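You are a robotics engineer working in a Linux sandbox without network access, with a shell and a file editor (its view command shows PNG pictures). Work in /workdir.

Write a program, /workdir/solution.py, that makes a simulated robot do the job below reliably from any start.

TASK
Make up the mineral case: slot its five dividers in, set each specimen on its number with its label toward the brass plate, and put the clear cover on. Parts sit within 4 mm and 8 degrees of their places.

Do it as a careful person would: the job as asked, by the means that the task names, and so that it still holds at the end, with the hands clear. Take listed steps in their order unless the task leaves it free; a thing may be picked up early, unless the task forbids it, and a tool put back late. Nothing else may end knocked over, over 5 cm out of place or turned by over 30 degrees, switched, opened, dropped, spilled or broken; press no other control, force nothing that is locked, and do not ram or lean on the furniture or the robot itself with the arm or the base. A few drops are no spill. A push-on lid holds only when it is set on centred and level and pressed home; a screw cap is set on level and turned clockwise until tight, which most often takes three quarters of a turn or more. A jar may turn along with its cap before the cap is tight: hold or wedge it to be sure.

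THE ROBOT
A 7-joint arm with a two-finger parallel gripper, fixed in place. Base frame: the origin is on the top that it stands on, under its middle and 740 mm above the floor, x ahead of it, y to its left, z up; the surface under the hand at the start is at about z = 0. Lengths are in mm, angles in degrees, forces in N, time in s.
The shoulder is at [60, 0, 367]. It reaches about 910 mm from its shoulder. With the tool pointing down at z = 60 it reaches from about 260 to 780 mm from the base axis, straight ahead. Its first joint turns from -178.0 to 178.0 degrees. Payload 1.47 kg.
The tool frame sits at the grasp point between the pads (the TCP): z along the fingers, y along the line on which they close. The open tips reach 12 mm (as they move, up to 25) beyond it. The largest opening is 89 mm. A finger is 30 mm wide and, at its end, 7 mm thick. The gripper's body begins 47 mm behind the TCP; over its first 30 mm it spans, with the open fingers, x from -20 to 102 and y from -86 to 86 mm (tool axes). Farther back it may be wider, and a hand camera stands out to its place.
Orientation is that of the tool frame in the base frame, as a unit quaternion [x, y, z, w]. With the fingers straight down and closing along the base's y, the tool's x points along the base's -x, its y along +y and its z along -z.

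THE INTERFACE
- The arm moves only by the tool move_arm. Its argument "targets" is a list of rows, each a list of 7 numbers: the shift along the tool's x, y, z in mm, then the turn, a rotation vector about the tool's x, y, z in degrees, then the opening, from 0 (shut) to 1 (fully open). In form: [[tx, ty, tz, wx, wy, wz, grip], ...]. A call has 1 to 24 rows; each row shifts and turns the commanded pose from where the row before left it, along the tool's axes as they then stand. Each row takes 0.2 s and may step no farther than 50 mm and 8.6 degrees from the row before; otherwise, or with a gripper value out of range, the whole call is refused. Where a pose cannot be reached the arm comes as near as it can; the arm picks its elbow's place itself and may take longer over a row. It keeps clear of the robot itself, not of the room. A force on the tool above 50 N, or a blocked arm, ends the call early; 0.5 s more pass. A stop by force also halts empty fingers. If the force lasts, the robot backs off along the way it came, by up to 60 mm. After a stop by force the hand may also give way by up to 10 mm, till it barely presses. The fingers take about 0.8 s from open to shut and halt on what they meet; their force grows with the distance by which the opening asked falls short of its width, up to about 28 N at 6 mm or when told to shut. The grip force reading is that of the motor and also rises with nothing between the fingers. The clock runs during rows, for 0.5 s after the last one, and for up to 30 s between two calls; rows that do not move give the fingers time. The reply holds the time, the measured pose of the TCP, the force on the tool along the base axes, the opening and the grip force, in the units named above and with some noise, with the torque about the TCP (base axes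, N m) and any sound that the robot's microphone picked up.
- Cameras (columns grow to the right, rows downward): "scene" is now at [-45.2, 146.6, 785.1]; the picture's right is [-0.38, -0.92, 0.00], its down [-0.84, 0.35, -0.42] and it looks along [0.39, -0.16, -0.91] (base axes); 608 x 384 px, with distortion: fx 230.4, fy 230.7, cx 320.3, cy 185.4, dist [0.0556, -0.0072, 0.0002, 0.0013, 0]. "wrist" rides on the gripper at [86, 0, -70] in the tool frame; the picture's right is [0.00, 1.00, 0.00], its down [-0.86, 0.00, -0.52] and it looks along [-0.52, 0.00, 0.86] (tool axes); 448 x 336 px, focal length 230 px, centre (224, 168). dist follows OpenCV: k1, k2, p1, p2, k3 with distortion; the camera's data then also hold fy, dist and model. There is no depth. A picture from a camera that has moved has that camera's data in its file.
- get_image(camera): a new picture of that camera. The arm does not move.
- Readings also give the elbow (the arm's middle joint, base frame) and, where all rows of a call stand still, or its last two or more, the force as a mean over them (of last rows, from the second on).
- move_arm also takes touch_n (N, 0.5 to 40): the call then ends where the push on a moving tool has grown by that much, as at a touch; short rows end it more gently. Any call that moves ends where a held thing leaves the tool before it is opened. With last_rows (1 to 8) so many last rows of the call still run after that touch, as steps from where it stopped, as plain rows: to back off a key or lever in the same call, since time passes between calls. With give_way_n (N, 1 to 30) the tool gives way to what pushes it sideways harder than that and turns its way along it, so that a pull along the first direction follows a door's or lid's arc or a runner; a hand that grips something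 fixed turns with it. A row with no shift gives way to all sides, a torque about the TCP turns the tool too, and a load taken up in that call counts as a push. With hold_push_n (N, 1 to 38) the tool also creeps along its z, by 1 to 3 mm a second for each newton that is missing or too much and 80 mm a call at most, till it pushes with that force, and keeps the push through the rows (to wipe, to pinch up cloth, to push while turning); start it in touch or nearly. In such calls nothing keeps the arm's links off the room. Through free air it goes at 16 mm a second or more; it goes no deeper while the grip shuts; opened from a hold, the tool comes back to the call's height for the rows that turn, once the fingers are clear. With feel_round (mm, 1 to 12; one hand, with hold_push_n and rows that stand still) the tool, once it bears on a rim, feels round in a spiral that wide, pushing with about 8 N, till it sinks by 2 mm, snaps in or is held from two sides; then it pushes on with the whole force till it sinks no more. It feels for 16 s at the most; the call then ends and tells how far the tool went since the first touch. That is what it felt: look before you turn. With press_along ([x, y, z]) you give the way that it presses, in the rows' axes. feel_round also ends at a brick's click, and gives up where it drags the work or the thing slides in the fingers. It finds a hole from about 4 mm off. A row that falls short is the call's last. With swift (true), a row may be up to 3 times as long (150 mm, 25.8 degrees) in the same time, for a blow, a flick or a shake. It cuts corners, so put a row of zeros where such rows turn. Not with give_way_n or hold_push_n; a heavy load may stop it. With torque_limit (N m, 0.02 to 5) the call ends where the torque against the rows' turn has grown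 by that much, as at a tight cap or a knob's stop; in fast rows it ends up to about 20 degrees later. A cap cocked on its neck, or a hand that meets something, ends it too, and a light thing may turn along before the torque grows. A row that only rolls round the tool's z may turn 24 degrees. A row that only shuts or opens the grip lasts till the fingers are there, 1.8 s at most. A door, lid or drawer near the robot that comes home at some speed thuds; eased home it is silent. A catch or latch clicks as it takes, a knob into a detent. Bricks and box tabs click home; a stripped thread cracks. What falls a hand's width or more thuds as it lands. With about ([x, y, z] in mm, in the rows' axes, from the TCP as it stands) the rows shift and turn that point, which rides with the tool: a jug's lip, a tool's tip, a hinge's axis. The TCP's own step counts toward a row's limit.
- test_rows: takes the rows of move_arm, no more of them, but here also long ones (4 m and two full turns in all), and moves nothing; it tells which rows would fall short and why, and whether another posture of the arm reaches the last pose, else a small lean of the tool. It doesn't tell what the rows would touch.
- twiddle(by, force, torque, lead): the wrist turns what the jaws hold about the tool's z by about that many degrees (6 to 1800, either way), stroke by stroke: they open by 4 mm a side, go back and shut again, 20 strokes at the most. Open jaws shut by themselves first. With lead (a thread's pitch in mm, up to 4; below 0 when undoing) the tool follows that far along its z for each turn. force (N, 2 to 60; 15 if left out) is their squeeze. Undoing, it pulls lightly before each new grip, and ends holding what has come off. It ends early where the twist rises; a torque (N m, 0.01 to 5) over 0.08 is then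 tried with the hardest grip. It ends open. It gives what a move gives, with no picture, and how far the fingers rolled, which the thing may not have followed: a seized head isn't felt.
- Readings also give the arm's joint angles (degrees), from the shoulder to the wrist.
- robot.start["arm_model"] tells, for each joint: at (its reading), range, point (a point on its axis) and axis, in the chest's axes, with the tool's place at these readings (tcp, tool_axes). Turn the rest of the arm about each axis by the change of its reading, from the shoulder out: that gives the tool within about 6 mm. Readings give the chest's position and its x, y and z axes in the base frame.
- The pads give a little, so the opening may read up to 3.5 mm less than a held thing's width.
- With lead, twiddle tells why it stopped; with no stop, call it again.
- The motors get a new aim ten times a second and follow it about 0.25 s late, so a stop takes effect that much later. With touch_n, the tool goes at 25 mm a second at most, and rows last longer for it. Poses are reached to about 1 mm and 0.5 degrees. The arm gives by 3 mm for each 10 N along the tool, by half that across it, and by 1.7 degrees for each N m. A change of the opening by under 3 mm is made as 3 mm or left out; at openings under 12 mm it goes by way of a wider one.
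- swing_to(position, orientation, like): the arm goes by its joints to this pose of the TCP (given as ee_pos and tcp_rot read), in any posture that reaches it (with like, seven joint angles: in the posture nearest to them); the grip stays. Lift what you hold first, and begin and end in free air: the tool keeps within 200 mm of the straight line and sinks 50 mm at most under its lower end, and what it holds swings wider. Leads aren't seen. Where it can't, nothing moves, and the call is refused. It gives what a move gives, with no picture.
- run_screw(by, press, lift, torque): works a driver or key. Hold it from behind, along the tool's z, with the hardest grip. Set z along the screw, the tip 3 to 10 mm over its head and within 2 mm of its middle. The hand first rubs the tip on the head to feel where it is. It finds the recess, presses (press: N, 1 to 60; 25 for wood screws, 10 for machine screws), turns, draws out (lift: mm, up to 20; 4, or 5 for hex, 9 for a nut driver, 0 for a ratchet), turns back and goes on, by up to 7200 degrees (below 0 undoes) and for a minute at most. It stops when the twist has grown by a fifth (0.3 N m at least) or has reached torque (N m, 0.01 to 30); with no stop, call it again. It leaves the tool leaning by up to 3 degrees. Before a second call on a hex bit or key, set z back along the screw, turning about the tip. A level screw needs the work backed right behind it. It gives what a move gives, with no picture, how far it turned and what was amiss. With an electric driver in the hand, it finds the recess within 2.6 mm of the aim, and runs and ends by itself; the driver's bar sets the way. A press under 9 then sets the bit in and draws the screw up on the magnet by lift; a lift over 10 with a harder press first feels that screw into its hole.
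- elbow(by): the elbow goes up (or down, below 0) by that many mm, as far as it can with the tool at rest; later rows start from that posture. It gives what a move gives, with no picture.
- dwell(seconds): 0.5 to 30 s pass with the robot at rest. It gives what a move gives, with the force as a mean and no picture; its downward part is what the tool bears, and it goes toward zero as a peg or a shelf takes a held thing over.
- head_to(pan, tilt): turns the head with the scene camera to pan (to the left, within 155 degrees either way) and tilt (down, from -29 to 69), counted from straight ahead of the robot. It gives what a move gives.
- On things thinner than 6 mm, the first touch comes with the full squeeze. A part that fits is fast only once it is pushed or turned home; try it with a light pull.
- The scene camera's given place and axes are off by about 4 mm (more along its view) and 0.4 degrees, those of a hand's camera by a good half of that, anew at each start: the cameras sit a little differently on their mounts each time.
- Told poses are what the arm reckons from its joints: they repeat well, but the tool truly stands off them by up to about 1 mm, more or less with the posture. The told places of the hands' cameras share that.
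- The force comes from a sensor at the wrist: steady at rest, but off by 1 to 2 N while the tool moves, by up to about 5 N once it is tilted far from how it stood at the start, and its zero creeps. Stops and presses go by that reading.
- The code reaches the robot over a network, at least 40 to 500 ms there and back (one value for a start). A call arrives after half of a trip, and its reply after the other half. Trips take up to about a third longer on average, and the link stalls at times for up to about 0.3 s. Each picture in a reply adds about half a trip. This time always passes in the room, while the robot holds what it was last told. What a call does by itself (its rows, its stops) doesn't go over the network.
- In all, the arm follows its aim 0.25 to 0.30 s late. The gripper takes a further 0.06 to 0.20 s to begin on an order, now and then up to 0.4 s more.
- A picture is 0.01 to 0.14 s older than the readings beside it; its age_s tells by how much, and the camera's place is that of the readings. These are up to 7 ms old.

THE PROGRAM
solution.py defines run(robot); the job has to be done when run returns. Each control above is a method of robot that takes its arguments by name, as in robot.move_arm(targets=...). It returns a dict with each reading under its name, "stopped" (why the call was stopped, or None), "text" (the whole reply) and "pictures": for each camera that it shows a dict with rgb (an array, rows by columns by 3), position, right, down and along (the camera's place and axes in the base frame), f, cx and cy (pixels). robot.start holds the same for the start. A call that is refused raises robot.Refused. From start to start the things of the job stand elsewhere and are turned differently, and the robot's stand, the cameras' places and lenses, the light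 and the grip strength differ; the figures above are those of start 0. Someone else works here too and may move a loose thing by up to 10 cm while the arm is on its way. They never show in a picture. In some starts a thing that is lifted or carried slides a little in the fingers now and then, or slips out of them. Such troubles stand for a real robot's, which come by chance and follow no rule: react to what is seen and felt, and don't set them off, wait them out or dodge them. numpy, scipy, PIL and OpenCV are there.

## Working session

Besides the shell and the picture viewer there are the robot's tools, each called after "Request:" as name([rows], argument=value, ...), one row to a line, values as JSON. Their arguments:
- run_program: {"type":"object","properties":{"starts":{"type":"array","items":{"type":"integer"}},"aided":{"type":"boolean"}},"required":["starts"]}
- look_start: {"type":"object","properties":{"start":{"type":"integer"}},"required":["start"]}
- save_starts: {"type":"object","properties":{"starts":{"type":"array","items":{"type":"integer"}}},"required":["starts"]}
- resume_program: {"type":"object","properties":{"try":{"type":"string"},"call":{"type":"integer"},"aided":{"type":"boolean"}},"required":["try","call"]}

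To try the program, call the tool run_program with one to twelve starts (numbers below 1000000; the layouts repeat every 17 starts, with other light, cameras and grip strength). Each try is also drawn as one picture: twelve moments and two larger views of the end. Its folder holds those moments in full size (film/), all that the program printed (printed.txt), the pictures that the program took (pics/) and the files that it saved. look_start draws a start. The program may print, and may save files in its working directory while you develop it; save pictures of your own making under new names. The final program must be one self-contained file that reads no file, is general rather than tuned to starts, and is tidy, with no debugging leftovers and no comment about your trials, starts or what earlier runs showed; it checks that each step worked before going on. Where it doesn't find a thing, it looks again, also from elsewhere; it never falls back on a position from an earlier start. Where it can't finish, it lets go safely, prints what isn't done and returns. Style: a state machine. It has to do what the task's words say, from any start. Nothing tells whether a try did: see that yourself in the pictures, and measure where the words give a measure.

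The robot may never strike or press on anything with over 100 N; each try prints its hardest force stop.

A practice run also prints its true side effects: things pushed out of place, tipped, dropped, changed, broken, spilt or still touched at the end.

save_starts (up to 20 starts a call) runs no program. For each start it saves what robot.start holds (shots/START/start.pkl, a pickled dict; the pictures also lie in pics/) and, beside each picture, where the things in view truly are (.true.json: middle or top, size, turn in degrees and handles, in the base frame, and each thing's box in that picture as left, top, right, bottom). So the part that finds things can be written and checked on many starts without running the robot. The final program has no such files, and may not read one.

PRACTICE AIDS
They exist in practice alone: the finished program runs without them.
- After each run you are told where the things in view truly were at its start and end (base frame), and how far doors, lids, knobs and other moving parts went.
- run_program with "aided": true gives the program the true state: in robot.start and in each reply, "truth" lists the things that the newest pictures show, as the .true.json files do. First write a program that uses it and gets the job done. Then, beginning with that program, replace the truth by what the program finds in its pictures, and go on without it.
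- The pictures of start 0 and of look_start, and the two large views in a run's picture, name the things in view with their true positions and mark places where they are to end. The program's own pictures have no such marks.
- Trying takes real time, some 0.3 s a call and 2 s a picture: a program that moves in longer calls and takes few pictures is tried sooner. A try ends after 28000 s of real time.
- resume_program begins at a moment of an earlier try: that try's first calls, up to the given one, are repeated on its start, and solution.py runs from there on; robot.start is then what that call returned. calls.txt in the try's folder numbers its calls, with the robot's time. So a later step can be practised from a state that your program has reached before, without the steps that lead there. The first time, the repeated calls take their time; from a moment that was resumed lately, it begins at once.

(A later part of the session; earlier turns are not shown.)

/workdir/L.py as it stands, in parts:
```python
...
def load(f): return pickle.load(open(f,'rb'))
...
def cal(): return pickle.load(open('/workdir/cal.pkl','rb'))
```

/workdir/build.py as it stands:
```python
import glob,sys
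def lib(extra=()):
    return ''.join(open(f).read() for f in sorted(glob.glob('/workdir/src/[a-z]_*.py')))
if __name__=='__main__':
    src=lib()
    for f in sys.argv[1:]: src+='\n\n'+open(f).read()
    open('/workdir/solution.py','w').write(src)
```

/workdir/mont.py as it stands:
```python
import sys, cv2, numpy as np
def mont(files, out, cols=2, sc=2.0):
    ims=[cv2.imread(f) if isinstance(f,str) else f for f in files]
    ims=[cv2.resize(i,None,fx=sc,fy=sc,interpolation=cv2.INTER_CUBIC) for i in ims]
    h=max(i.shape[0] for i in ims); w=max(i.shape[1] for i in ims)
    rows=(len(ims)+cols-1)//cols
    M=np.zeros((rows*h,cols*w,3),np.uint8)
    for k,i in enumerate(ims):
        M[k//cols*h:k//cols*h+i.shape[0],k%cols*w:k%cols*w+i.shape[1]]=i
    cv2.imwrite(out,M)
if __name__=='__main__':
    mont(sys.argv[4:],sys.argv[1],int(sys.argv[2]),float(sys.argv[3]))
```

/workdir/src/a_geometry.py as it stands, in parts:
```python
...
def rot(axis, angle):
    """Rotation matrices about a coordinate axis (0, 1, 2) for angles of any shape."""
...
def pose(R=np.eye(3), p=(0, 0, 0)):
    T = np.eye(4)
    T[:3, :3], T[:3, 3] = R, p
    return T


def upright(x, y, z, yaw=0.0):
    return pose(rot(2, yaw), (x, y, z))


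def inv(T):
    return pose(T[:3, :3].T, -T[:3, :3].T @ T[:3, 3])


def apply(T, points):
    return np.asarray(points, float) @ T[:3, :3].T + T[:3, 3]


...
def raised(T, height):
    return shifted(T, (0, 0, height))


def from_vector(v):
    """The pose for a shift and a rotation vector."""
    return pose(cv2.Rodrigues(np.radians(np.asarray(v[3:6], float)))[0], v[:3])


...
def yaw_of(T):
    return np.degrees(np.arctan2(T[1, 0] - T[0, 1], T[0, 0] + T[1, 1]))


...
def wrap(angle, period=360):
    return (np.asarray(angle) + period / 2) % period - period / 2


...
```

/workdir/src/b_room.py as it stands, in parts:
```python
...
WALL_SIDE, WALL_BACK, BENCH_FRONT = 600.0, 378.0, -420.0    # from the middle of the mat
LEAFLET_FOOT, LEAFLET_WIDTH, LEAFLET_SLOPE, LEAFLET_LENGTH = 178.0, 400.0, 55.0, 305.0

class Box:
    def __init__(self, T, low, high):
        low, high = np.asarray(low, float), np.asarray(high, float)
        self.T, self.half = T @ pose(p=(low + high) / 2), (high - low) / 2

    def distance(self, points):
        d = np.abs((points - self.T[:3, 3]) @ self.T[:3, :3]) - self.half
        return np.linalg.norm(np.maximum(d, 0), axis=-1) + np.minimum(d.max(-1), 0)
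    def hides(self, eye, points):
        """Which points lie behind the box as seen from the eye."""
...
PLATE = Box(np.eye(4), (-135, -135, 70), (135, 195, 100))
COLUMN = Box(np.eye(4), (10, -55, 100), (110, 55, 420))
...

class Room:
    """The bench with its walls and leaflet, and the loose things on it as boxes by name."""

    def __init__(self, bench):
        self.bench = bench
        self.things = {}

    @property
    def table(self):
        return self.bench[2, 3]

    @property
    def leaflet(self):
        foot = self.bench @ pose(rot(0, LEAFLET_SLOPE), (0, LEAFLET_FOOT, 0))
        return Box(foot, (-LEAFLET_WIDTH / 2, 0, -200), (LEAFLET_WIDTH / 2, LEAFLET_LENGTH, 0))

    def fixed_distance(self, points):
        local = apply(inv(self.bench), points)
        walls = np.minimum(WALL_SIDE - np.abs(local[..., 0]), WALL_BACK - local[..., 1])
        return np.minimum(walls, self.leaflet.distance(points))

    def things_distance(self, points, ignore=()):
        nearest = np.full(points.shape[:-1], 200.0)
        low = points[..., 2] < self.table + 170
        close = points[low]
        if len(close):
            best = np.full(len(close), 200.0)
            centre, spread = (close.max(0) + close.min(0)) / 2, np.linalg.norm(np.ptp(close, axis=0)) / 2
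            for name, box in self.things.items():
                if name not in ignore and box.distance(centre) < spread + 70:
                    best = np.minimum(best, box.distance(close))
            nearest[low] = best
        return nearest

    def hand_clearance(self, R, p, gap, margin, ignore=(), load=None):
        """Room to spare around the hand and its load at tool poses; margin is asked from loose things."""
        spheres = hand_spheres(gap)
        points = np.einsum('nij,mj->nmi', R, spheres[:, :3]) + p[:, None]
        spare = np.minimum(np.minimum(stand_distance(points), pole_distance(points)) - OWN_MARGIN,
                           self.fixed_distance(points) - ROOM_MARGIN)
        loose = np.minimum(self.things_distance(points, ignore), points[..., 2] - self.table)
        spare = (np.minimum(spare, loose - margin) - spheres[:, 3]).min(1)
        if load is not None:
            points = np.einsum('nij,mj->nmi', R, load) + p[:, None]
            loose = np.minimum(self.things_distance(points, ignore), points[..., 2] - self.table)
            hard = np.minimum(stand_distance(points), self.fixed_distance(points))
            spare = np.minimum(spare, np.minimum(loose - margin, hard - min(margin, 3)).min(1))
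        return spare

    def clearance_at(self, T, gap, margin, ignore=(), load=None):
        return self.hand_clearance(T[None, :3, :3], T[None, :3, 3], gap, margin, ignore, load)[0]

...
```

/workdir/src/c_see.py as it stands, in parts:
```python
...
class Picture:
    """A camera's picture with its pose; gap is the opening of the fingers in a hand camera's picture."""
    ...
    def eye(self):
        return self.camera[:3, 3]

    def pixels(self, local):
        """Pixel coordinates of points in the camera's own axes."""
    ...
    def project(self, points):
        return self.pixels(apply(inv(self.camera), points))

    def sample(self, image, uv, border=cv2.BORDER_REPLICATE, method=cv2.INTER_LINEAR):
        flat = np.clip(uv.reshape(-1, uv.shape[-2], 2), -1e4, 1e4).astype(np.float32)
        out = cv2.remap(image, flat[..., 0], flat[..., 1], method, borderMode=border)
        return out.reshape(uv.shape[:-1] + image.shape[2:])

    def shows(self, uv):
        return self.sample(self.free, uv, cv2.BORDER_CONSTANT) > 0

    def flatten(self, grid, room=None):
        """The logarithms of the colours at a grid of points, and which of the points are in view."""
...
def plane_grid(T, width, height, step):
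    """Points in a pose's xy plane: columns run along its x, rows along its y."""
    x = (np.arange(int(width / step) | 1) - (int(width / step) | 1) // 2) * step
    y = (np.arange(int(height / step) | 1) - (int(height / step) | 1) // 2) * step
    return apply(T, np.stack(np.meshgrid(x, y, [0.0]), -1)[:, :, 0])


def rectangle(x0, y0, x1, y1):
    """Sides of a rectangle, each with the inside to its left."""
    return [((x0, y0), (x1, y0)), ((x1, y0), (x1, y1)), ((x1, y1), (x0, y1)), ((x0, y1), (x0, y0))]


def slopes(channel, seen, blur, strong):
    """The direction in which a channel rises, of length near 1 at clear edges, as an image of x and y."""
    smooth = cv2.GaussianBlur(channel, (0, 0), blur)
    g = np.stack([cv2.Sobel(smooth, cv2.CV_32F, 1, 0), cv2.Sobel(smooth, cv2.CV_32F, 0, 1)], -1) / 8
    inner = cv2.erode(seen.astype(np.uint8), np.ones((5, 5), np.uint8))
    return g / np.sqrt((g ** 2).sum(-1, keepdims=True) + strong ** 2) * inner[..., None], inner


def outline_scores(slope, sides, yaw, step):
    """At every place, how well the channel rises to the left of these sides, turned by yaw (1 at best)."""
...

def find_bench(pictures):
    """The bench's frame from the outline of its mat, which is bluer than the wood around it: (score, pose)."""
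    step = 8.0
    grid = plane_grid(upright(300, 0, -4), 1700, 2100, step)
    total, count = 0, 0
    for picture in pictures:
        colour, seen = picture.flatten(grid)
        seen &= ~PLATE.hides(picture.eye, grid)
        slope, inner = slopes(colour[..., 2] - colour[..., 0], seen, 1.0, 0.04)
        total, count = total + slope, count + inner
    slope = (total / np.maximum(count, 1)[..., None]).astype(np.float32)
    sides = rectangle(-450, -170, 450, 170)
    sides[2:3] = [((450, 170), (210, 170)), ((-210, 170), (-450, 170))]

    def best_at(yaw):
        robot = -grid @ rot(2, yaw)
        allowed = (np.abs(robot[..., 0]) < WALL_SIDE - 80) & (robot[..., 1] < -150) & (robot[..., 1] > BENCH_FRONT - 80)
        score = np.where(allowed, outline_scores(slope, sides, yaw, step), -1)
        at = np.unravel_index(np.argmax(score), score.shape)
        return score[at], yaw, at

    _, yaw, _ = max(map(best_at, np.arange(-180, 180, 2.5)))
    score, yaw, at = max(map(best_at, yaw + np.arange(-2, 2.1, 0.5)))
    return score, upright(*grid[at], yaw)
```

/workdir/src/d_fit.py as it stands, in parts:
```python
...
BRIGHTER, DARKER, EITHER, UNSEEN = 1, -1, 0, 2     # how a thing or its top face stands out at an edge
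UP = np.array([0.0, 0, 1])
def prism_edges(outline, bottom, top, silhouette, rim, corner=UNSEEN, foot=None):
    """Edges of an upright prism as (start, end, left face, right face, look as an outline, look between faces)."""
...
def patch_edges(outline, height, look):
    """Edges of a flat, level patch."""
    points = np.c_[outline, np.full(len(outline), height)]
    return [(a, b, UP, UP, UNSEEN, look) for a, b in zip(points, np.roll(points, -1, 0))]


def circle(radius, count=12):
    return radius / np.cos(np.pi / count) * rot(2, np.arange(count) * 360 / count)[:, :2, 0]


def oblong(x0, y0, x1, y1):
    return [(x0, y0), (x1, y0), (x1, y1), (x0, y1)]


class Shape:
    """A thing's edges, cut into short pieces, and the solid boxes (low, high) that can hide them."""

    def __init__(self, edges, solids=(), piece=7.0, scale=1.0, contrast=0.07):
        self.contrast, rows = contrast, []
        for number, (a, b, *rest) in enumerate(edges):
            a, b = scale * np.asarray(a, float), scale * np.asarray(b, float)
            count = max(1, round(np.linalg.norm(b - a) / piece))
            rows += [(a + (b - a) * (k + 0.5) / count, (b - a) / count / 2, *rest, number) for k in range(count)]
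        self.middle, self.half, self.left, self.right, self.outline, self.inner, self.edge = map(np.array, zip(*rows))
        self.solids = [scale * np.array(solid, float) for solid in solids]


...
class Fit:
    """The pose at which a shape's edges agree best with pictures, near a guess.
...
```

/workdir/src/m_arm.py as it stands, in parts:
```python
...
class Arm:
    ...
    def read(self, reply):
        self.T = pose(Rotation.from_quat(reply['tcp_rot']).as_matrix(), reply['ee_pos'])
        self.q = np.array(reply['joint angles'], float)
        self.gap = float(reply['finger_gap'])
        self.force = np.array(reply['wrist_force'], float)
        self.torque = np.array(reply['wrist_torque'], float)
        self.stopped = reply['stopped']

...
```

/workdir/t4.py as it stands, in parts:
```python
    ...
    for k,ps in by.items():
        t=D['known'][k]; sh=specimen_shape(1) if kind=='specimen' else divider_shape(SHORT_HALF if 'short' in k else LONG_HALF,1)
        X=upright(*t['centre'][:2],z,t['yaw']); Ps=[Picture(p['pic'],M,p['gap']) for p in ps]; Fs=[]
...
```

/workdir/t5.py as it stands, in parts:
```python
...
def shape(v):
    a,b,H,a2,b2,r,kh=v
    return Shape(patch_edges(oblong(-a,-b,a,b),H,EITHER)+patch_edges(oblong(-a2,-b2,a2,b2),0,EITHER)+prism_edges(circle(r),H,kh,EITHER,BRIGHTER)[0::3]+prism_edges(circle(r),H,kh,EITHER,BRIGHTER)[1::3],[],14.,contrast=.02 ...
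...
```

View /workdir/view/a.png

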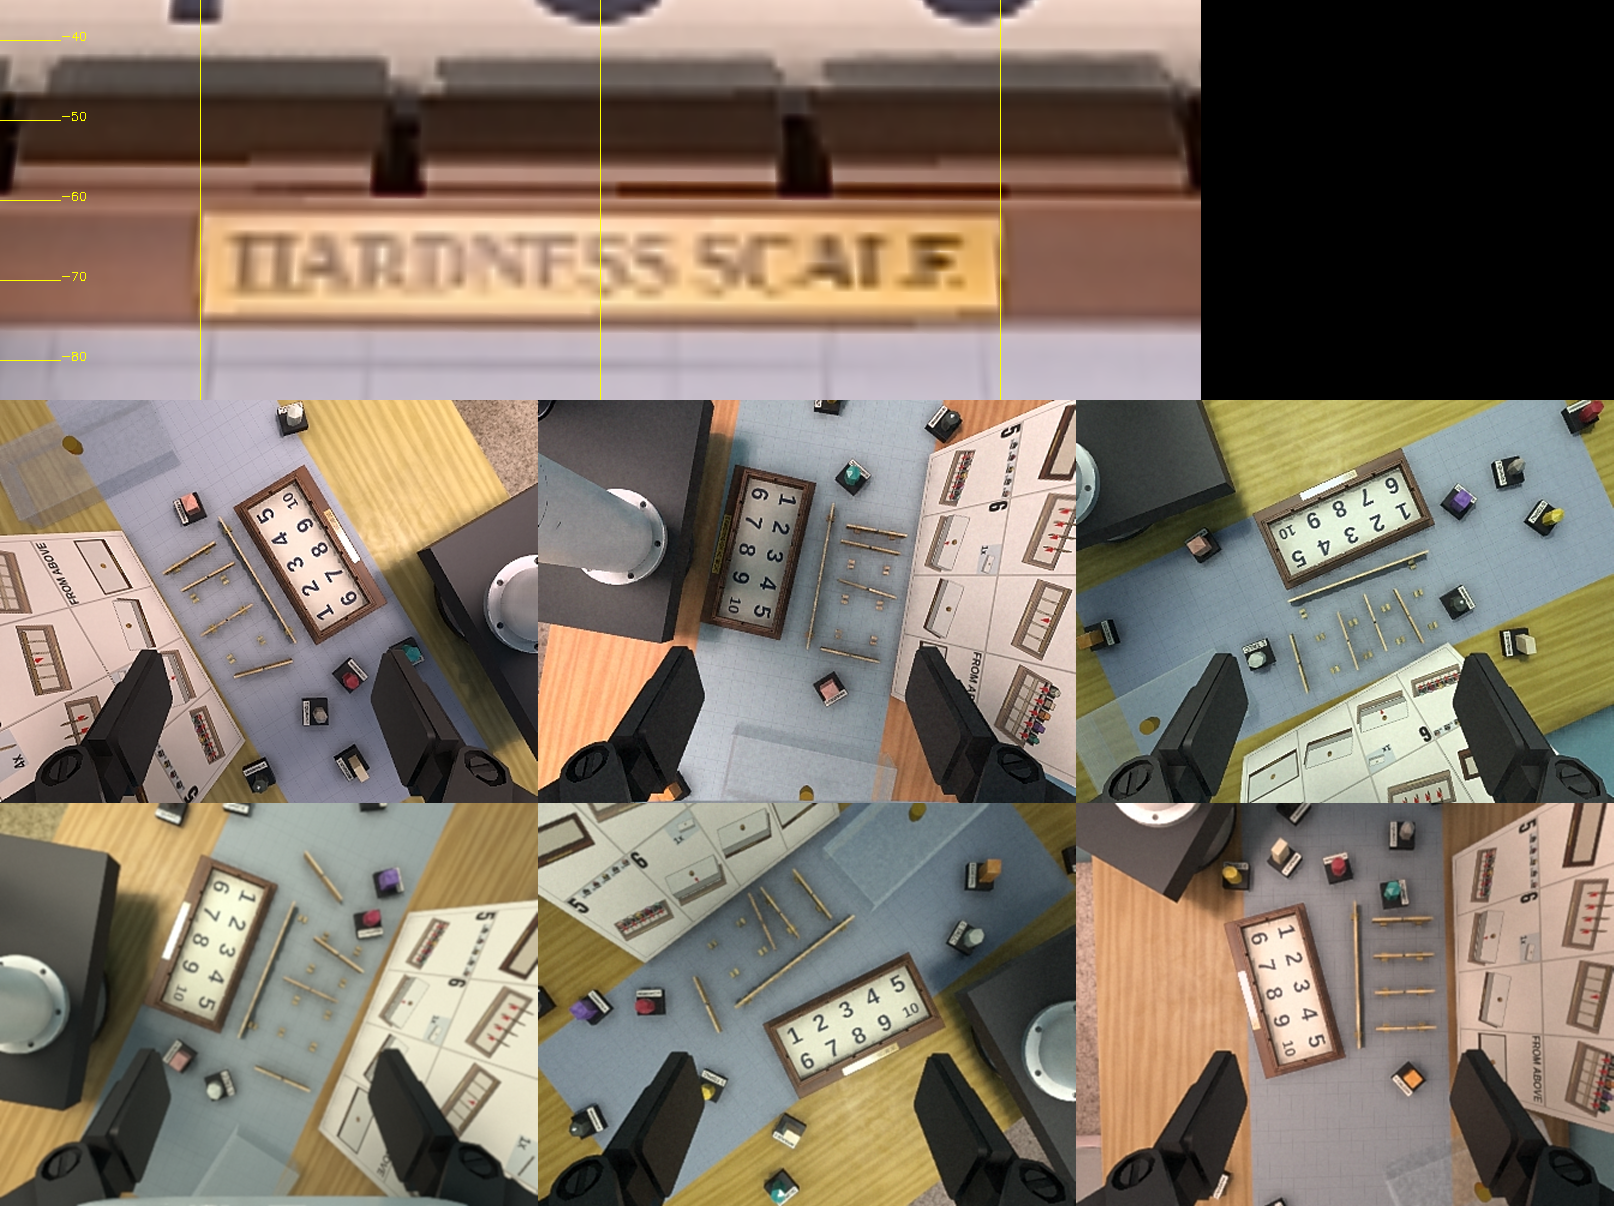

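```bash
cd /workdir && python3 - <<'E'
s=open('src/c_see.py').read()
s=s[:s.index('def rectangle(')]+'''def oblong(x0, y0, x1, y1):
    return [(x0, y0), (x1, y0), (x1, y1), (x0, y1)]


def circle(radius, count=12):
    return radius / np.cos(np.pi / count) * rot(2, np.arange(count) * 360 / count)[:, :2, 0]


def sides_of(outline, inside_higher=True):
    """The sides of an outline, each with the higher values to its left."""
    sides = list(zip(outline, np.roll(outline, -1, 0)))
    return sides if inside_higher else [side[::-1] for side in sides]


'''+s[s.index('def slopes('):s.index('def find_bench')].rstrip()+'''


def peaks(slope, sides, yaws, grid, least, spacing):
    """The places on a grid where an outline matches, best first: (score, pose)."""
    step = np.linalg.norm(grid[0, 1] - grid[0, 0])
    heading = np.degrees(np.arctan2(*(grid[0, 1] - grid[0, 0])[1::-1]))
    best, turn = np.full(grid.shape[:2], -1, np.float32), np.zeros(grid.shape[:2])
    for yaw in yaws:
        score = outline_scores(slope, sides, yaw, step)
        turn[score > best] = yaw
        best = np.maximum(best, score)
    tops = np.argwhere((best > least) & (best == ndimage.maximum_filter(best, 2 * int(spacing / step) + 1)))
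    found = [(best[tuple(at)], upright(*grid[tuple(at)], heading + turn[tuple(at)])) for at in tops]
    return sorted(found, key=lambda peak: -peak[0])
'''
open('src/c_see.py','w').write(s)
s=open('src/d_fit.py').read()
s=s[:s.index('def circle(')]+s[s.index('class Shape'):]
open('src/d_fit.py','w').write(s)
s=open('src/b_room.py').read()
s=s.replace("LEAFLET_FOOT, LEAFLET_WIDTH, LEAFLET_SLOPE, LEAFLET_LENGTH = 178.0, 400.0, 55.0, 305.0","LEAFLET_FOOT, LEAFLET_SLOPE, LEAFLET_RATIO = 178.0, 54.5, 0.78")
i,j=s.index('class Room:'),s.index('    def hand_clearance')
s=s[:i]+'''class Room:
    """The bench with its walls and leaflet, and the loose things on it as lists of boxes by name.

    slack is extra room left to the walls and the leaflet while their places are known only roughly.
    """

    def __init__(self, bench):
        self.bench, self.slack, self.things = bench, 60.0, {}
        self.set_leaflet(bench @ upright(0, LEAFLET_FOOT, 0), 420)

    @property
    def table(self):
        return self.bench[2, 3]

    def set_leaflet(self, foot, width):
        board = foot @ pose(rot(0, LEAFLET_SLOPE))
        self.leaflet = Box(board, (-width / 2, 0, -200), (width / 2, LEAFLET_RATIO * width, 0))

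    def fixed_distance(self, points):
        local = apply(inv(self.bench), points)
        walls = np.minimum(WALL_SIDE - np.abs(local[..., 0]), WALL_BACK - local[..., 1])
        return np.minimum(walls, self.leaflet.distance(points)) - self.slack

    def on_bench(self, points, inset=0.0):
        """Which points lie over the open top of the bench."""
        level = np.concatenate([points[..., :2], np.full(points.shape[:-1] + (1,), self.table + 5)], -1)
        return ((self.fixed_distance(level) + self.slack > inset) & (np.hypot(points[..., 0], points[..., 1]) > 115)
                & (apply(inv(self.bench), points)[..., 1] > BENCH_FRONT + inset))

    def things_distance(self, points, ignore=()):
        """Distance to the nearest loose thing or the table, exact up to 40 mm."""
        nearest = points[..., 2] - self.table
        low = nearest < 125
        close = points[low]
        if len(close):
            best, first, last = nearest[low], close.min(0) - 40, close.max(0) + 40
            for name, boxes in self.things.items():
                for box in () if name in ignore else boxes:
                    if (box.low < last).all() and (box.high > first).all():
                        best = np.minimum(best, box.distance(close))
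            nearest[low] = best
        return nearest

'''+s[j:]
s=s.replace('''        self.T, self.half = T @ pose(p=(low + high) / 2), (high - low) / 2
''','''        self.T, self.half = T @ pose(p=(low + high) / 2), (high - low) / 2
        extent = np.abs(self.T[:3, :3]) @ self.half
        self.low, self.high = self.T[:3, 3] - extent, self.T[:3, 3] + extent
''')
s=s.replace('''        loose = np.minimum(self.things_distance(points, ignore), points[..., 2] - self.table)
        spare = (np.minimum(spare, loose - margin) - spheres[:, 3]).min(1)''','''        spare = (np.minimum(spare, self.things_distance(points, ignore) - margin) - spheres[:, 3]).min(1)''')
s=s.replace('''            loose = np.minimum(self.things_distance(points, ignore), points[..., 2] - self.table)
''','''            loose = self.things_distance(points, ignore)
''')
open('src/b_room.py','w').write(s)
E
cat > src/e_parts.py <<'E'


# ---------------------------------------------------------------- the parts (each frame lies under the part's middle)

PITCH, FLOOR, WALL_TOP = 48.0, 5.2, 19.0
WELL, WALLS, PLINTH = (-118.5, -46.5, 118.5, 46.5), (-128.5, -56.5, 128.5, 56.5), (-136.5, -76.5, 136.5, 64.5)
BRASS_PLATE = (-50, -75, 50, -62)
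DIGITS = np.array([(-96.08, 22.56), (-48.27, 23.16), (0.73, 23.81), (48.84, 23.38), (95.40, 23.98),
                   (-96.72, -24.09), (-47.92, -20.81), (-0.40, -23.91), (47.85, -23.55), (96.55, -24.51)])
DIVIDER_HEIGHT, DIVIDER_HALF = 18.0, 1.5
HALF_LENGTH = {'short': 49.5, 'long': 121.5}
BASE_HALF, BASE_HEIGHT, CRYSTAL_Y = 21.0, 12.0, 5.0
LABEL = (-19.9, -19.8, 19.9, -10.0)
COVER, COVER_TOP, KNOB_RADIUS, KNOB_TOP = (-131.5, -59.5, 131.5, 59.5), 43.5, 10.7, 66.0


def slab(outline, bottom, top):
    return (*outline[:2], bottom), (*outline[2:], top)


def wall_slabs():
    (x0, y0, x1, y1), (left, front, right, back) = WALLS, WELL
    return [slab(wall, FLOOR, WALL_TOP) for wall in
            ((x0, y0, x1, front), (x0, back, x1, y1), (x0, y0, left, y1), (right, y0, x1, y1))]


def make_shapes(scale):
    """The edge models of all kinds of part."""
    square = oblong(-BASE_HALF, -BASE_HALF, BASE_HALF, BASE_HALF)
    specimen = prism_edges(square, 0, BASE_HEIGHT, DARKER, BRIGHTER) + patch_edges(oblong(*LABEL), BASE_HEIGHT, BRIGHTER)
    shapes = {'specimen': Shape(specimen, [slab((-10, -4, 10, 14), BASE_HEIGHT, 34)], 6, scale)}
    t, top = DIVIDER_HALF, DIVIDER_HEIGHT
    for kind, half in HALF_LENGTH.items():
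        edges = prism_edges(oblong(-half, -t, half, t), 0, top, EITHER, BRIGHTER)
        if kind == 'short':
            edges += patch_edges(oblong(-2.2, -t, 2.2, t), top, DARKER)[1::2]
        shapes[kind] = Shape(edges, (), 9, scale)
    knob = [edge for k, edge in enumerate(prism_edges(circle(KNOB_RADIUS), COVER_TOP, KNOB_TOP, EITHER, EITHER)) if k % 3 == 0]
    shapes['cover'] = Shape(patch_edges(oblong(*COVER), COVER_TOP, EITHER) + knob, (), 14, scale, contrast=0.025)
    case = prism_edges(oblong(*PLINTH), 0, FLOOR, EITHER, UNSEEN) + patch_edges(oblong(*BRASS_PLATE), FLOOR, EITHER)
    shapes['case'] = Shape(case, wall_slabs(), 9, scale)
    return shapes
E
cat > src/f_find.py <<'E'


# ---------------------------------------------------------------- finding things

MAT = (-450, -170, 450, 170)


def find_bench(pictures):
    """The bench's frame from the outline of its mat, which is bluer than the wood around it: (score, pose)."""
    step = 8.0
    grid = plane_grid(upright(300, 0, -4), 1700, 2100, step)
    total, count = 0, 0
    for picture in pictures:
        colour, seen = picture.flatten(grid)
        seen &= ~PLATE.hides(picture.eye, grid)
        slope, inner = slopes(colour[..., 2] - colour[..., 0], seen, 1.0, 0.04)
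        total, count = total + slope, count + inner
    slope = (total / np.maximum(count, 1)[..., None]).astype(np.float32)
    sides = sides_of(oblong(*MAT))
    sides[2:3] = [((450, 170), (210, 170)), ((-210, 170), (-450, 170))]

    def best_at(yaw):
        robot = -grid @ rot(2, yaw)
        allowed = (np.abs(robot[..., 0]) < WALL_SIDE - 80) & (robot[..., 1] < -150) & (robot[..., 1] > BENCH_FRONT - 80)
        score = np.where(allowed, outline_scores(slope, sides, yaw, step), -1)
        at = np.unravel_index(np.argmax(score), score.shape)
        return score[at], yaw, at

    _, yaw, _ = max(map(best_at, np.arange(-180, 180, 2.5)))
    score, yaw, at = max(map(best_at, yaw + np.arange(-2, 2.1, 0.5)))
    return score, upright(*grid[at], yaw)


def fit_room(room, pictures):
    """Sets the bench and the leaflet by their edges in pictures; returns the quality of the bench's fit."""
    mat = Shape(patch_edges(oblong(*MAT), 0, EITHER), (), 25)
    bench = Fit(mat, room.bench, pictures, (12, 12, 0, 0, 0, 1.5), hiders=(PLATE, COLUMN, room.leaflet))
    room.bench, fits = bench.T, []
    for width in range(370, 431, 10):
        rise = LEAFLET_RATIO * width * rot(0, LEAFLET_SLOPE)[:, 1]
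        left, right = np.array([(-width / 2, 0, 0), (width / 2, 0, 0)])
        board = Shape([(a, b, UP, UP, UNSEEN, EITHER) for a, b in
                       ((left + 0.6 * rise, left), (left, right), (right, right + 0.6 * rise))], (), 20)
        for shift in (-40, 0, 40):
            fit = Fit(board, room.bench @ upright(shift, LEAFLET_FOOT, 0), pictures, (16, 10, 0, 0, 0, 2))
            fits.append((fit.quality, width, fit.T))
    _, width, foot = max(fits, key=lambda fit: fit[0])
    room.set_leaflet(foot, width + 6)
    return bench.quality


def bench_grid(room, picture, height, step, reach):
    """A level grid over the part of the bench within reach of the spot that a picture looks at."""
    sight = picture.camera[:3, :3] @ (0, -0.1, 1)
    spot = picture.eye + sight * (room.table - picture.eye[2]) / min(sight[2], -0.3)
    u, v, _ = apply(inv(room.bench), spot)
    low = np.maximum((u - reach, v - reach), (-WALL_SIDE - 20, BENCH_FRONT - 20))
    high = np.maximum(np.minimum((u + reach, v + reach), (WALL_SIDE + 20, WALL_BACK + 20)), low + 100)
    return plane_grid(room.bench @ upright(*(low + high) / 2, height), *(high - low), step)


def candidates(kind, room, picture):
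    """Rough poses at which a picture may show a part of a kind, best first: (score, pose)."""
    distance = picture.eye[2] - room.table
    height = {'case': FLOOR, 'specimen': BASE_HEIGHT, 'cover': KNOB_TOP}.get(kind, DIVIDER_HEIGHT)
    step = np.clip(distance / 300, 1.0, 1.5) * (2 if kind == 'case' else 1)
    grid = bench_grid(room, picture, height, step, distance + 30)
    colour, seen = picture.flatten(grid, room)
    seen &= room.on_bench(grid, -15)
    light = colour.mean(2)
    if kind == 'case':
        sides = sides_of(oblong(*PLINTH), False) + sides_of(oblong(*WELL))
        found = peaks(slopes(light, seen, 1.3, 0.03)[0], sides, range(0, 360, 3), grid, 0.15, 60)
    elif kind == 'specimen':
        h = BASE_HALF
        sides = sides_of(oblong(*LABEL)) + [((h, -8), (h, h))[::-1], ((h, h), (-h, h))[::-1], ((-h, h), (-h, -8))[::-1]]
        sides += [((19, -10), (-19, -10))]
        found = peaks(slopes(light, seen, 1.0, 0.1)[0], sides, range(0, 360, 10), grid, 0.25, 14)
    elif kind == 'cover':
        yellow = (colour[..., 0] + colour[..., 1]) / 2 - colour[..., 2]
        found = peaks(slopes(yellow, seen, 1.0, 0.08)[0], sides_of(circle(KNOB_RADIUS)), [0], grid, 0.4, 14)
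    else:
        half, t = HALF_LENGTH[kind], 2.0
        sides = sides_of(oblong(-half, -t, half, t))
        for end in (-half - 18, half + 3):
            sides += sides_of(oblong(end, -t, end + 15, t), False)[::2]
        warm = light + 0.5 * (colour[..., 0] - colour[..., 2])
        found = peaks(slopes(warm, seen, 0.8, 0.05)[0], sides, np.arange(0, 180, 140 / half), grid, 0.25, 8)
    return [(score, raised(T, -height)) for score, T in found]


def digit_spots(picture, case):
    """Where the centres of the digits on the case's floor lie in a picture: {index: pixel}."""
    step = 0.4
    grid = plane_grid(raised(case, FLOOR), 260, 116, step)
    uv = picture.project(grid)
    light = picture.sample(picture.rgb.mean(2), uv)
    paper = cv2.morphologyEx(cv2.GaussianBlur(light, (0, 0), 2), cv2.MORPH_CLOSE,
                             cv2.getStructuringElement(cv2.MORPH_ELLIPSE, (35, 35)))
    ink = 1 - light / (paper + 1)
    unseen = ~picture.shows(uv) | PLATE.hides(picture.eye, grid)
    _, labels, stats, centres = cv2.connectedComponentsWithStats(((ink > 0.3) | unseen).astype(np.uint8))
    places, area = (centres - (np.array(ink.shape[::-1]) - 1) / 2) * step, stats[:, 4] * step ** 2
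    digit_like = (area > 40) & (area < 420) & (stats[:, 2:4].max(1) * step < 36)
    spots = {}
    for index, place in enumerate(DIGITS):
        blobs = np.flatnonzero(digit_like & (np.abs(places - place).max(1) < 15))
        if 1 <= len(blobs) <= (2 if index == 9 else 1) and area[blobs].sum() > 110:
            mask = cv2.dilate(np.isin(labels, blobs).astype(np.uint8), np.ones((7, 7))) > 0
            weight = np.clip((ink / np.percentile(ink[mask], 85) - 0.15) / 0.85, 0, 1) * mask
            centre = (grid * weight[..., None]).sum((0, 1)) / weight.sum()
            if not unseen[mask].any() and np.linalg.norm(apply(inv(case), centre)[:2] - place) < 9:
                spots[index] = picture.project(centre)
    return spots


def calibrate(pictures, case, table=None):
    """The camera's true seat on the hand, the case's pose and its scale from the digits in several pictures.

    table is the table's height if that has been felt. Gives (mount, case, scale, typical miss in pixels).
    """
    views = [(picture, digit_spots(picture, case)) for picture in pictures]
    views = [(picture, list(spots), np.array(list(spots.values()))) for picture, spots in views if len(spots) >= 5]
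    if len(views) < 2:
        return None
    digits = np.c_[DIGITS, np.full(10, FLOOR)]
    doubt = np.r_[2.5, 2.5, 4, 0.25, 0.25, 0.25, 20, 20, 8, 5, 0.03, np.tile([0.3] * 3 + [0.03] * 3, len(views))]

    def misses(x):
        points = apply(case @ upright(*x[6:10]), digits * (1 + x[10]))
        return np.concatenate([picture.pixels(apply(inv(picture.told @ from_vector(x[:6]) @ from_vector(own)),
                                                    points[index])) - spots
                               for (picture, index, spots), own in zip(views, x[11:].reshape(-1, 6))]).ravel()

    def residuals(x):
        felt = 0 if table is None else (case[2, 3] + x[8] - table) / 0.3
        return np.r_[misses(x) / 0.08, x / doubt, felt]

    x = least_squares(residuals, np.zeros(len(doubt)), loss='soft_l1', x_scale=doubt).x
    return from_vector(x[:6]), case @ upright(*x[6:10]), 1 + x[10], np.median(np.abs(misses(x)))
E
cat > t7.py <<'E'
from L import *
SH=make_shapes(1)
kinds=sys.argv[1:]
for f,(M,C,s,corr) in cal().items():
    D=load(f); S=[p for p in D['pics'] if p['tag']=='survey']; Ps=[Picture(p['pic'],M,p['gap']) for p in S]
    t0=time.time(); sc,B=find_bench([Picture(D['start']['scene']),Picture(D['start']['wrist'],gap=89)]); sc2,B2=find_bench([Picture(D['start']['scene']),Picture(D['start']['wrist'],gap=89),Ps[1]])
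    B2[2,3]=C[2,3]-FLOOR; room=Room(B2); q=fit_room(room,Ps)
    if 'room' in kinds:
        L=room.leaflet; t=D['known'].get('mineral leaflet'); ft=L.T@pose(p=(0,-L.half[1],100))
        print(name(f),'%.2f %.2f q%.2f'%(sc,sc2,q),[np.r_[(inv(room.bench)@b)[:2,3],yaw_of(inv(room.bench)@b)].round(1) for b in (B,B2)],'leaf',apply(inv(room.bench),ft[:3,3]).round(),wrap(yaw_of(ft)-yaw_of(room.bench)).round(1),L.half[0]*2-6,t and (apply(inv(room.bench),t['centre']).round(),t['size'][0],wrap(t['yaw']-yaw_of(room.bench),180).round(1)),'%.1fs'%(time.time()-t0)); continue
    T={}
    for p in S[::-1]+D['pics']:
        for t in p['truth']:
            k=t['name']+(str(np.round(np.array(t['centre'][:2])/15)) if 'short' in t['name'] else '')
            T.setdefault(k,t)
    for kind in kinds:
        key={'case':'mineral case','cover':'case cover'}.get(kind,kind); tr=[t for t in T.values() if key in t['name']]
        best={}; false=[]; t0=time.time()
        for P in Ps:
            for sc,X in candidates(kind,room,P)[:30]:
                d=[np.linalg.norm(X[:2,3]-t['centre'][:2]) for t in tr]+[99]; i=int(np.argmin(d))
                F=Fit(SH[kind],X,[P],(2.5,2.5,0,0,0,{'specimen':5,'short':2}.get(kind,1.5)))
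                if d[i]<(12 if kind=='case' else 6) and (kind=='cover' or abs(wrap(yaw_of(X)-tr[i]['yaw'],360 if kind in('case','specimen') else 180))<15): best[i]=max(best.get(i,(0,0)),(round(float(sc),2),round(float(F.quality),2)))
                else: false.append((round(float(sc),2),round(float(F.quality),2),int(d[i])))
        print(name(f),kind,len(tr),sorted(best.values()),'miss',[(tr[i]['name'][:4],apply(inv(room.bench),tr[i]['centre'])[:2].round().tolist()) for i in range(len(tr)) if i not in best],'\n      false',len(false),sorted(false)[::-1][:6],'%.1fs'%(time.time()-t0))
E
python3 t7.py room; python3 t7.py case specimen
```

```text
35 0.87 0.87 q0.58 [array([ 1.2,  3. , -1.1]), array([ 1.2,  3. , -1.1])] leaf [-15. 174.  -0.] -1.0 410.0 None 2.9s
34 0.54 0.61 q0.56 [array([-3.7,  6.1,  0.6]), array([-3.6, -9.9, -0.4])] leaf [-34. 168.  -0.] 1.1 400.0 (array([-29., 261., 129.]), 410.0, np.float64(1.1)) 2.8s
36 0.80 0.85 q0.62 [array([ 6. , -4.7, -0.4]), array([ 6. , -4.7, -0.4])] leaf [ 80. 178.   0.] 5.0 400.0 None 2.8s
37 0.81 0.80 q0.40 [array([ 9. , 13. ,  1.5]), array([18.8,  7.4,  1.5])] leaf [ 17. 185.   0.] 2.4 400.0 None 2.6s
38 0.88 0.89 q0.53 [array([ 5.1, -1.1, -0.2]), array([ 5.1, -1.1, -0.2])] leaf [ 15. 168.  -0.] -0.6 420.0 None 2.8s
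39 0.70 0.73 q0.47 [array([-1.3,  6.4, -0.4]), array([ 5.6,  2.3, -0.4])] leaf [  7. 185.   0.] 0.1 400.0 None 2.9s
40 0.75 0.89 q0.53 [array([4.5, 5. , 0.6]), array([-3.6, -2.9,  0.1])] leaf [ -3. 181.   0.] 0.0 400.0 None 2.8s
41 0.64 0.68 q0.54 [array([9.2, 0.9, 0. ]), array([9.2, 0.9, 0. ])] leaf [ 39. 176.  -0.] -4.2 400.0 (array([ 38., 263., 123.]), 390.0, np.float64(-4.0)) 2.7s
42 0.54 0.58 q0.46 [array([16.2, 31.8,  6.1]), array([-0.7, 26. ,  4.6])] leaf [ 33. 181.  -0.] -0.7 410.0 (array([ 30., 272., 128.]), 407.0, np.float64(-0.4)) 2.7s
35 case 1 [(0.91, 0.84)] miss [] 
      false 62 [(0.51, 0.55, 78), (0.48, 0.35, 99), (0.42, 0.42, 99), (0.4, 0.36, 99), (0.4, 0.16, 99), (0.38, 0.2, 99)] 3.9s
35 specimen 10 [(0.52, 0.6), (0.63, 0.78), (0.7, 0.78), (0.72, 0.65), (0.77, 0.79), (0.81, 0.82), (0.83, 0.63), (0.85, 0.66), (0.86, 0.69)] miss [('calc', [352.0, -171.0])] 
      false 76 [(0.58, 0.38, 31), (0.58, 0.33, 99), (0.53, 0.39, 99), (0.53, 0.36, 99), (0.53, 0.34, 99), (0.53, 0.33, 99)] 4.8s
34 case 1 [(0.95, 0.87)] miss [] 
      false 60 [(0.52, 0.22, 99), (0.43, 0.4, 99), (0.41, 0.26, 99), (0.4, 0.3, 99), (0.39, 0.31, 99), (0.39, 0.23, 99)] 3.8s
34 specimen 10 [(0.51, 0.65), (0.51, 0.73), (0.52, 0.72), (0.6, 0.7), (0.61, 0.7), (0.75, 0.63), (0.84, 0.79), (0.86, 0.66), (0.88, 0.8), (0.88, 0.81)] miss [] 
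      false 78 [(0.57, 0.39, 99), (0.56, 0.38, 29), (0.56, 0.37, 30), (0.56, 0.32, 99), (0.53, 0.42, 30), (0.53, 0.32, 99)] 4.6s
36 case 1 [(0.63, 0.85)] miss [] 
      false 53 [(0.83, 0.77, 6), (0.57, 0.46, 82), (0.48, 0.38, 99), (0.48, 0.38, 99), (0.45, 0.18, 99), (0.44, 0.33, 99)] 3.6s
36 specimen 10 [(0.66, 0.82), (0.74, 0.77), (0.78, 0.63), (0.79, 0.76), (0.8, 0.66), (0.82, 0.74), (0.85, 0.66), (0.88, 0.82)] miss [('apat', [-420.0, -199.0]), ('feld', [206.0, -156.0])] 
      false 75 [(0.65, 0.3, 30), (0.61, 0.4, 29), (0.56, 0.33, 31), (0.54, 0.34, 30), (0.52, 0.4, 30), (0.52, 0.33, 30)] 4.5s
37 case 1 [(0.57, 0.62)] miss [] 
      false 57 [(0.83, 0.51, 6), (0.47, 0.32, 99), (0.45, 0.35, 79), (0.44, 0.31, 99), (0.44, 0.14, 99), (0.42, 0.45, 98)] 3.8s
37 specimen 10 [(0.51, 0.43), (0.52, 0.43), (0.52, 0.72), (0.59, 0.45), (0.59, 0.55), (0.66, 0.45), (0.71, 0.53), (0.77, 0.57), (0.81, 0.52)] miss [('calc', [337.0, -227.0])] 
      false 77 [(0.51, 0.24, 14), (0.49, 0.24, 30), (0.48, 0.29, 29), (0.48, 0.25, 30), (0.47, 0.32, 75), (0.47, 0.27, 30)] 4.7s
38 case 1 [] miss [('mine', [14.0, -126.0])] 
      false 55 [(0.84, 0.68, 6), (0.53, 0.35, 99), (0.52, 0.81, 12), (0.46, 0.56, 99), (0.44, 0.29, 99), (0.41, 0.16, 99)] 3.8s
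38 specimen 10 [(0.48, 0.57), (0.64, 0.61), (0.64, 0.67), (0.65, 0.59), (0.68, 0.71), (0.71, 0.58), (0.73, 0.5), (0.76, 0.5), (0.89, 0.8)] miss [('apat', [-246.0, -266.0])] 
      false 75 [(0.57, 0.29, 31), (0.55, 0.3, 29), (0.54, 0.28, 30), (0.53, 0.31, 30), (0.53, 0.29, 30), (0.51, 0.34, 29)] 4.5s
39 case 1 [(0.72, 0.65)] miss [] 
      false 39 [(0.83, 0.56, 6), (0.74, 0.67, 6), (0.55, 0.35, 78), (0.53, 0.28, 73), (0.46, 0.3, 98), (0.43, 0.37, 99)] 3.5s
39 specimen 10 [(0.52, 0.72), (0.61, 0.71), (0.68, 0.71), (0.69, 0.53), (0.69, 0.66), (0.71, 0.51), (0.81, 0.69), (0.82, 0.63), (0.83, 0.63), (0.84, 0.62)] miss [] 
      false 73 [(0.6, 0.32, 30), (0.58, 0.3, 29), (0.57, 0.28, 30), (0.53, 0.28, 30), (0.51, 0.46, 30), (0.51, 0.34, 29)] 4.7s
40 case 1 [(0.84, 0.81)] miss [] 
      false 53 [(0.41, 0.24, 99), (0.38, 0.44, 99), (0.38, 0.2, 99), (0.37, 0.33, 99), (0.37, 0.31, 99), (0.37, 0.28, 99)] 4.0s
40 specimen 10 [(0.54, 0.64), (0.56, 0.56), (0.64, 0.81), (0.76, 0.72), (0.81, 0.66), (0.82, 0.75), (0.86, 0.71), (0.87, 0.58), (0.89, 0.72)] miss [('feld', [239.0, -240.0])] 
      false 78 [(0.6, 0.28, 31), (0.58, 0.26, 31), (0.56, 0.32, 99), (0.55, 0.35, 30), (0.53, 0.34, 30), (0.53, 0.27, 99)] 4.6s
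41 case 1 [(0.52, 0.89)] miss [] 
      false 68 [(0.84, 0.78, 6), (0.45, 0.21, 99), (0.41, 0.37, 99), (0.4, 0.15, 99), (0.39, 0.36, 99), (0.39, 0.11, 99)] 3.8s
41 specimen 10 [(0.42, 0.65), (0.52, 0.65), (0.52, 0.9), (0.66, 0.74), (0.75, 0.72), (0.75, 0.79), (0.76, 0.65), (0.86, 0.8), (0.88, 0.74), (0.89, 0.8)] miss [] 
      false 77 [(0.64, 0.78, 7), (0.6, 0.32, 29), (0.6, 0.3, 29), (0.58, 0.33, 29), (0.54, 0.39, 99), (0.54, 0.33, 29)] 4.4s
42 case 1 [(0.58, 0.73)] miss [] 
      false 47 [(0.86, 0.63, 5), (0.45, 0.28, 99), (0.44, 0.26, 99), (0.43, 0.14, 99), (0.41, 0.24, 99), (0.4, 0.19, 99)] 3.6s
42 specimen 10 [(0.43, 0.55), (0.45, 0.44), (0.58, 0.52), (0.6, 0.59), (0.67, 0.61), (0.7, 0.61), (0.74, 0.66), (0.77, 0.51), (0.78, 0.55)] miss [('fluo', [-178.0, -290.0])] 
      false 78 [(0.51, 0.26, 29), (0.5, 0.23, 20), (0.49, 0.28, 31), (0.48, 0.25, 25), (0.47, 0.31, 30), (0.46, 0.27, 99)] 4.6s
```

```bash
cd /workdir && python3 t7.py short long cover | cut -c1-210
```

```text
35 short 4 [(0.58, 0.77), (0.65, 0.86), (0.66, 0.82), (0.71, 0.89)] miss [] 
      false 84 [(0.61, 0.82, 89), (0.61, 0.55, 99), (0.6, 0.79, 72), (0.6, 0.79, 71), (0.59, 0.82, 7), (0.58, 0.81, 81)] 7.0s
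35 long 1 [(0.82, 0.9)] miss [] 
      false 89 [(0.56, 0.7, 99), (0.55, 0.65, 99), (0.54, 0.71, 99), (0.51, 0.58, 99), (0.48, 0.65, 99), (0.45, 0.69, 99)] 11.9s
35 cover 0 [] miss [] 
      false 45 [(0.93, 0.35, 99), (0.81, 0.5, 99), (0.81, 0.39, 99), (0.72, 0.35, 99), (0.62, 0.48, 99), (0.61, 0.4, 99)] 1.1s
34 short 4 [(0.64, 0.72), (0.65, 0.84), (0.67, 0.85), (0.69, 0.85)] miss [] 
      false 83 [(0.74, 0.79, 85), (0.66, 0.69, 99), (0.65, 0.82, 99), (0.63, 0.76, 74), (0.61, 0.82, 99), (0.6, 0.79, 83)] 7.1s
34 long 1 [(0.8, 0.88)] miss [] 
      false 87 [(0.65, 0.75, 43), (0.59, 0.61, 99), (0.54, 0.58, 99), (0.52, 0.51, 99), (0.5, 0.55, 99), (0.5, 0.52, 99)] 12.2s
34 cover 1 [(0.93, 0.31)] miss [] 
      false 24 [(0.88, 0.34, 9), (0.82, 0.35, 99), (0.64, 0.36, 99), (0.58, 0.46, 99), (0.53, 0.53, 99), (0.5, 0.35, 99)] 0.9s
36 short 4 [(0.67, 0.87), (0.68, 0.86), (0.7, 0.83), (0.71, 0.87)] miss [] 
      false 79 [(0.62, 0.83, 95), (0.62, 0.83, 85), (0.61, 0.82, 91), (0.6, 0.78, 94), (0.6, 0.75, 91), (0.59, 0.75, 81)] 7.2s
36 long 1 [(0.84, 0.89)] miss [] 
      false 87 [(0.66, 0.65, 53), (0.65, 0.73, 23), (0.65, 0.7, 35), (0.62, 0.75, 14), (0.62, 0.68, 35), (0.62, 0.65, 50)] 12.4s
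36 cover 0 [] miss [] 
      false 47 [(0.93, 0.84, 99), (0.82, 0.32, 99), (0.73, 0.39, 99), (0.71, 0.33, 99), (0.69, 0.46, 99), (0.57, 0.57, 99)] 1.2s
37 short 4 [(0.57, 0.51), (0.62, 0.56), (0.64, 0.55), (0.65, 0.62)] miss [] 
      false 81 [(0.59, 0.57, 99), (0.56, 0.64, 99), (0.56, 0.56, 91), (0.55, 0.61, 99), (0.54, 0.5, 82), (0.54, 0.49, 99)] 7.3s
37 long 1 [(0.75, 0.68)] miss [] 
      false 70 [(0.53, 0.4, 50), (0.53, 0.39, 75), (0.5, 0.49, 75), (0.46, 0.45, 98), (0.46, 0.39, 99), (0.43, 0.4, 81)] 11.7s
37 cover 1 [(0.84, 0.58)] miss [] 
      false 12 [(0.78, 0.29, 99), (0.46, 0.28, 99), (0.45, 0.27, 99), (0.45, 0.26, 99), (0.45, 0.25, 99), (0.44, 0.37, 99)] 0.8s
38 short 4 [(0.67, 0.68), (0.68, 0.71), (0.68, 0.73), (0.72, 0.74)] miss [] 
      false 83 [(0.64, 0.79, 6), (0.63, 0.65, 88), (0.6, 0.69, 72), (0.6, 0.65, 73), (0.58, 0.68, 80), (0.58, 0.67, 84)] 6.9s
38 long 1 [(0.83, 0.69)] miss [] 
      false 88 [(0.63, 0.6, 49), (0.55, 0.4, 99), (0.49, 0.44, 99), (0.48, 0.39, 99), (0.46, 0.47, 94), (0.45, 0.37, 99)] 12.1s
38 cover 1 [(0.92, 0.8)] miss [] 
      false 30 [(0.83, 0.31, 99), (0.72, 0.29, 99), (0.7, 0.63, 7), (0.64, 0.32, 99), (0.55, 0.36, 99), (0.53, 0.44, 99)] 1.0s
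39 short 4 [(0.65, 0.62), (0.67, 0.74), (0.67, 0.74), (0.68, 0.72)] miss [] 
      false 82 [(0.62, 0.65, 80), (0.6, 0.63, 99), (0.59, 0.61, 82), (0.59, 0.55, 99), (0.58, 0.66, 81), (0.57, 0.71, 80)] 7.1s
39 long 1 [(0.8, 0.75)] miss [] 
      false 88 [(0.48, 0.52, 74), (0.44, 0.49, 99), (0.44, 0.47, 99), (0.41, 0.56, 73), (0.41, 0.39, 99), (0.41, 0.39, 99)] 12.0s
39 cover 0 [] miss [] 
      false 24 [(0.86, 0.36, 99), (0.7, 0.34, 99), (0.63, 0.49, 99), (0.61, 0.54, 99), (0.6, 0.42, 99), (0.59, 0.39, 99)] 0.9s
40 short 4 [(0.67, 0.79), (0.68, 0.74), (0.68, 0.78), (0.69, 0.76)] miss [] 
      false 81 [(0.67, 0.71, 77), (0.65, 0.79, 98), (0.65, 0.79, 76), (0.64, 0.81, 95), (0.63, 0.58, 99), (0.61, 0.81, 77)] 6.5s
40 long 1 [(0.83, 0.87)] miss [] 
      false 87 [(0.67, 0.62, 99), (0.66, 0.66, 19), (0.66, 0.61, 32), (0.57, 0.59, 99), (0.53, 0.49, 99), (0.52, 0.58, 99)] 11.6s
40 cover 1 [(0.92, 0.56)] miss [] 
      false 25 [(0.79, 0.3, 99), (0.77, 0.35, 99), (0.67, 0.43, 99), (0.66, 0.59, 99), (0.58, 0.38, 99), (0.52, 0.52, 99)] 0.9s
41 short 4 [(0.67, 0.82), (0.7, 0.86), (0.72, 0.87), (0.78, 0.84)] miss [] 
      false 83 [(0.65, 0.77, 85), (0.64, 0.8, 68), (0.63, 0.76, 88), (0.62, 0.76, 99), (0.61, 0.78, 69), (0.61, 0.75, 99)] 7.2s
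41 long 1 [(0.82, 0.87)] miss [] 
      false 88 [(0.59, 0.67, 67), (0.52, 0.47, 99), (0.51, 0.52, 99), (0.51, 0.51, 99), (0.5, 0.46, 99), (0.49, 0.52, 99)] 12.2s
41 cover 1 [(0.95, 0.82)] miss [] 
      false 25 [(0.84, 0.45, 99), (0.74, 0.45, 99), (0.62, 0.5, 99), (0.58, 0.47, 99), (0.48, 0.4, 99), (0.47, 0.46, 99)] 1.0s
42 short 4 [(0.62, 0.61), (0.63, 0.59), (0.64, 0.62), (0.66, 0.58)] miss [] 
      false 73 [(0.62, 0.57, 99), (0.6, 0.59, 88), (0.6, 0.55, 81), (0.58, 0.61, 89), (0.58, 0.59, 99), (0.58, 0.55, 83)] 7.2s
42 long 1 [(0.79, 0.63)] miss [] 
      false 75 [(0.61, 0.55, 38), (0.4, 0.39, 86), (0.39, 0.5, 99), (0.39, 0.48, 80), (0.38, 0.49, 73), (0.37, 0.47, 99)] 13.3s
42 cover 1 [(0.9, 0.66)] miss [] 
      false 10 [(0.7, 0.23, 99), (0.69, 0.34, 99), (0.69, 0.32, 99), (0.47, 0.42, 99), (0.46, 0.42, 99), (0.43, 0.36, 99)] 0.9s
```

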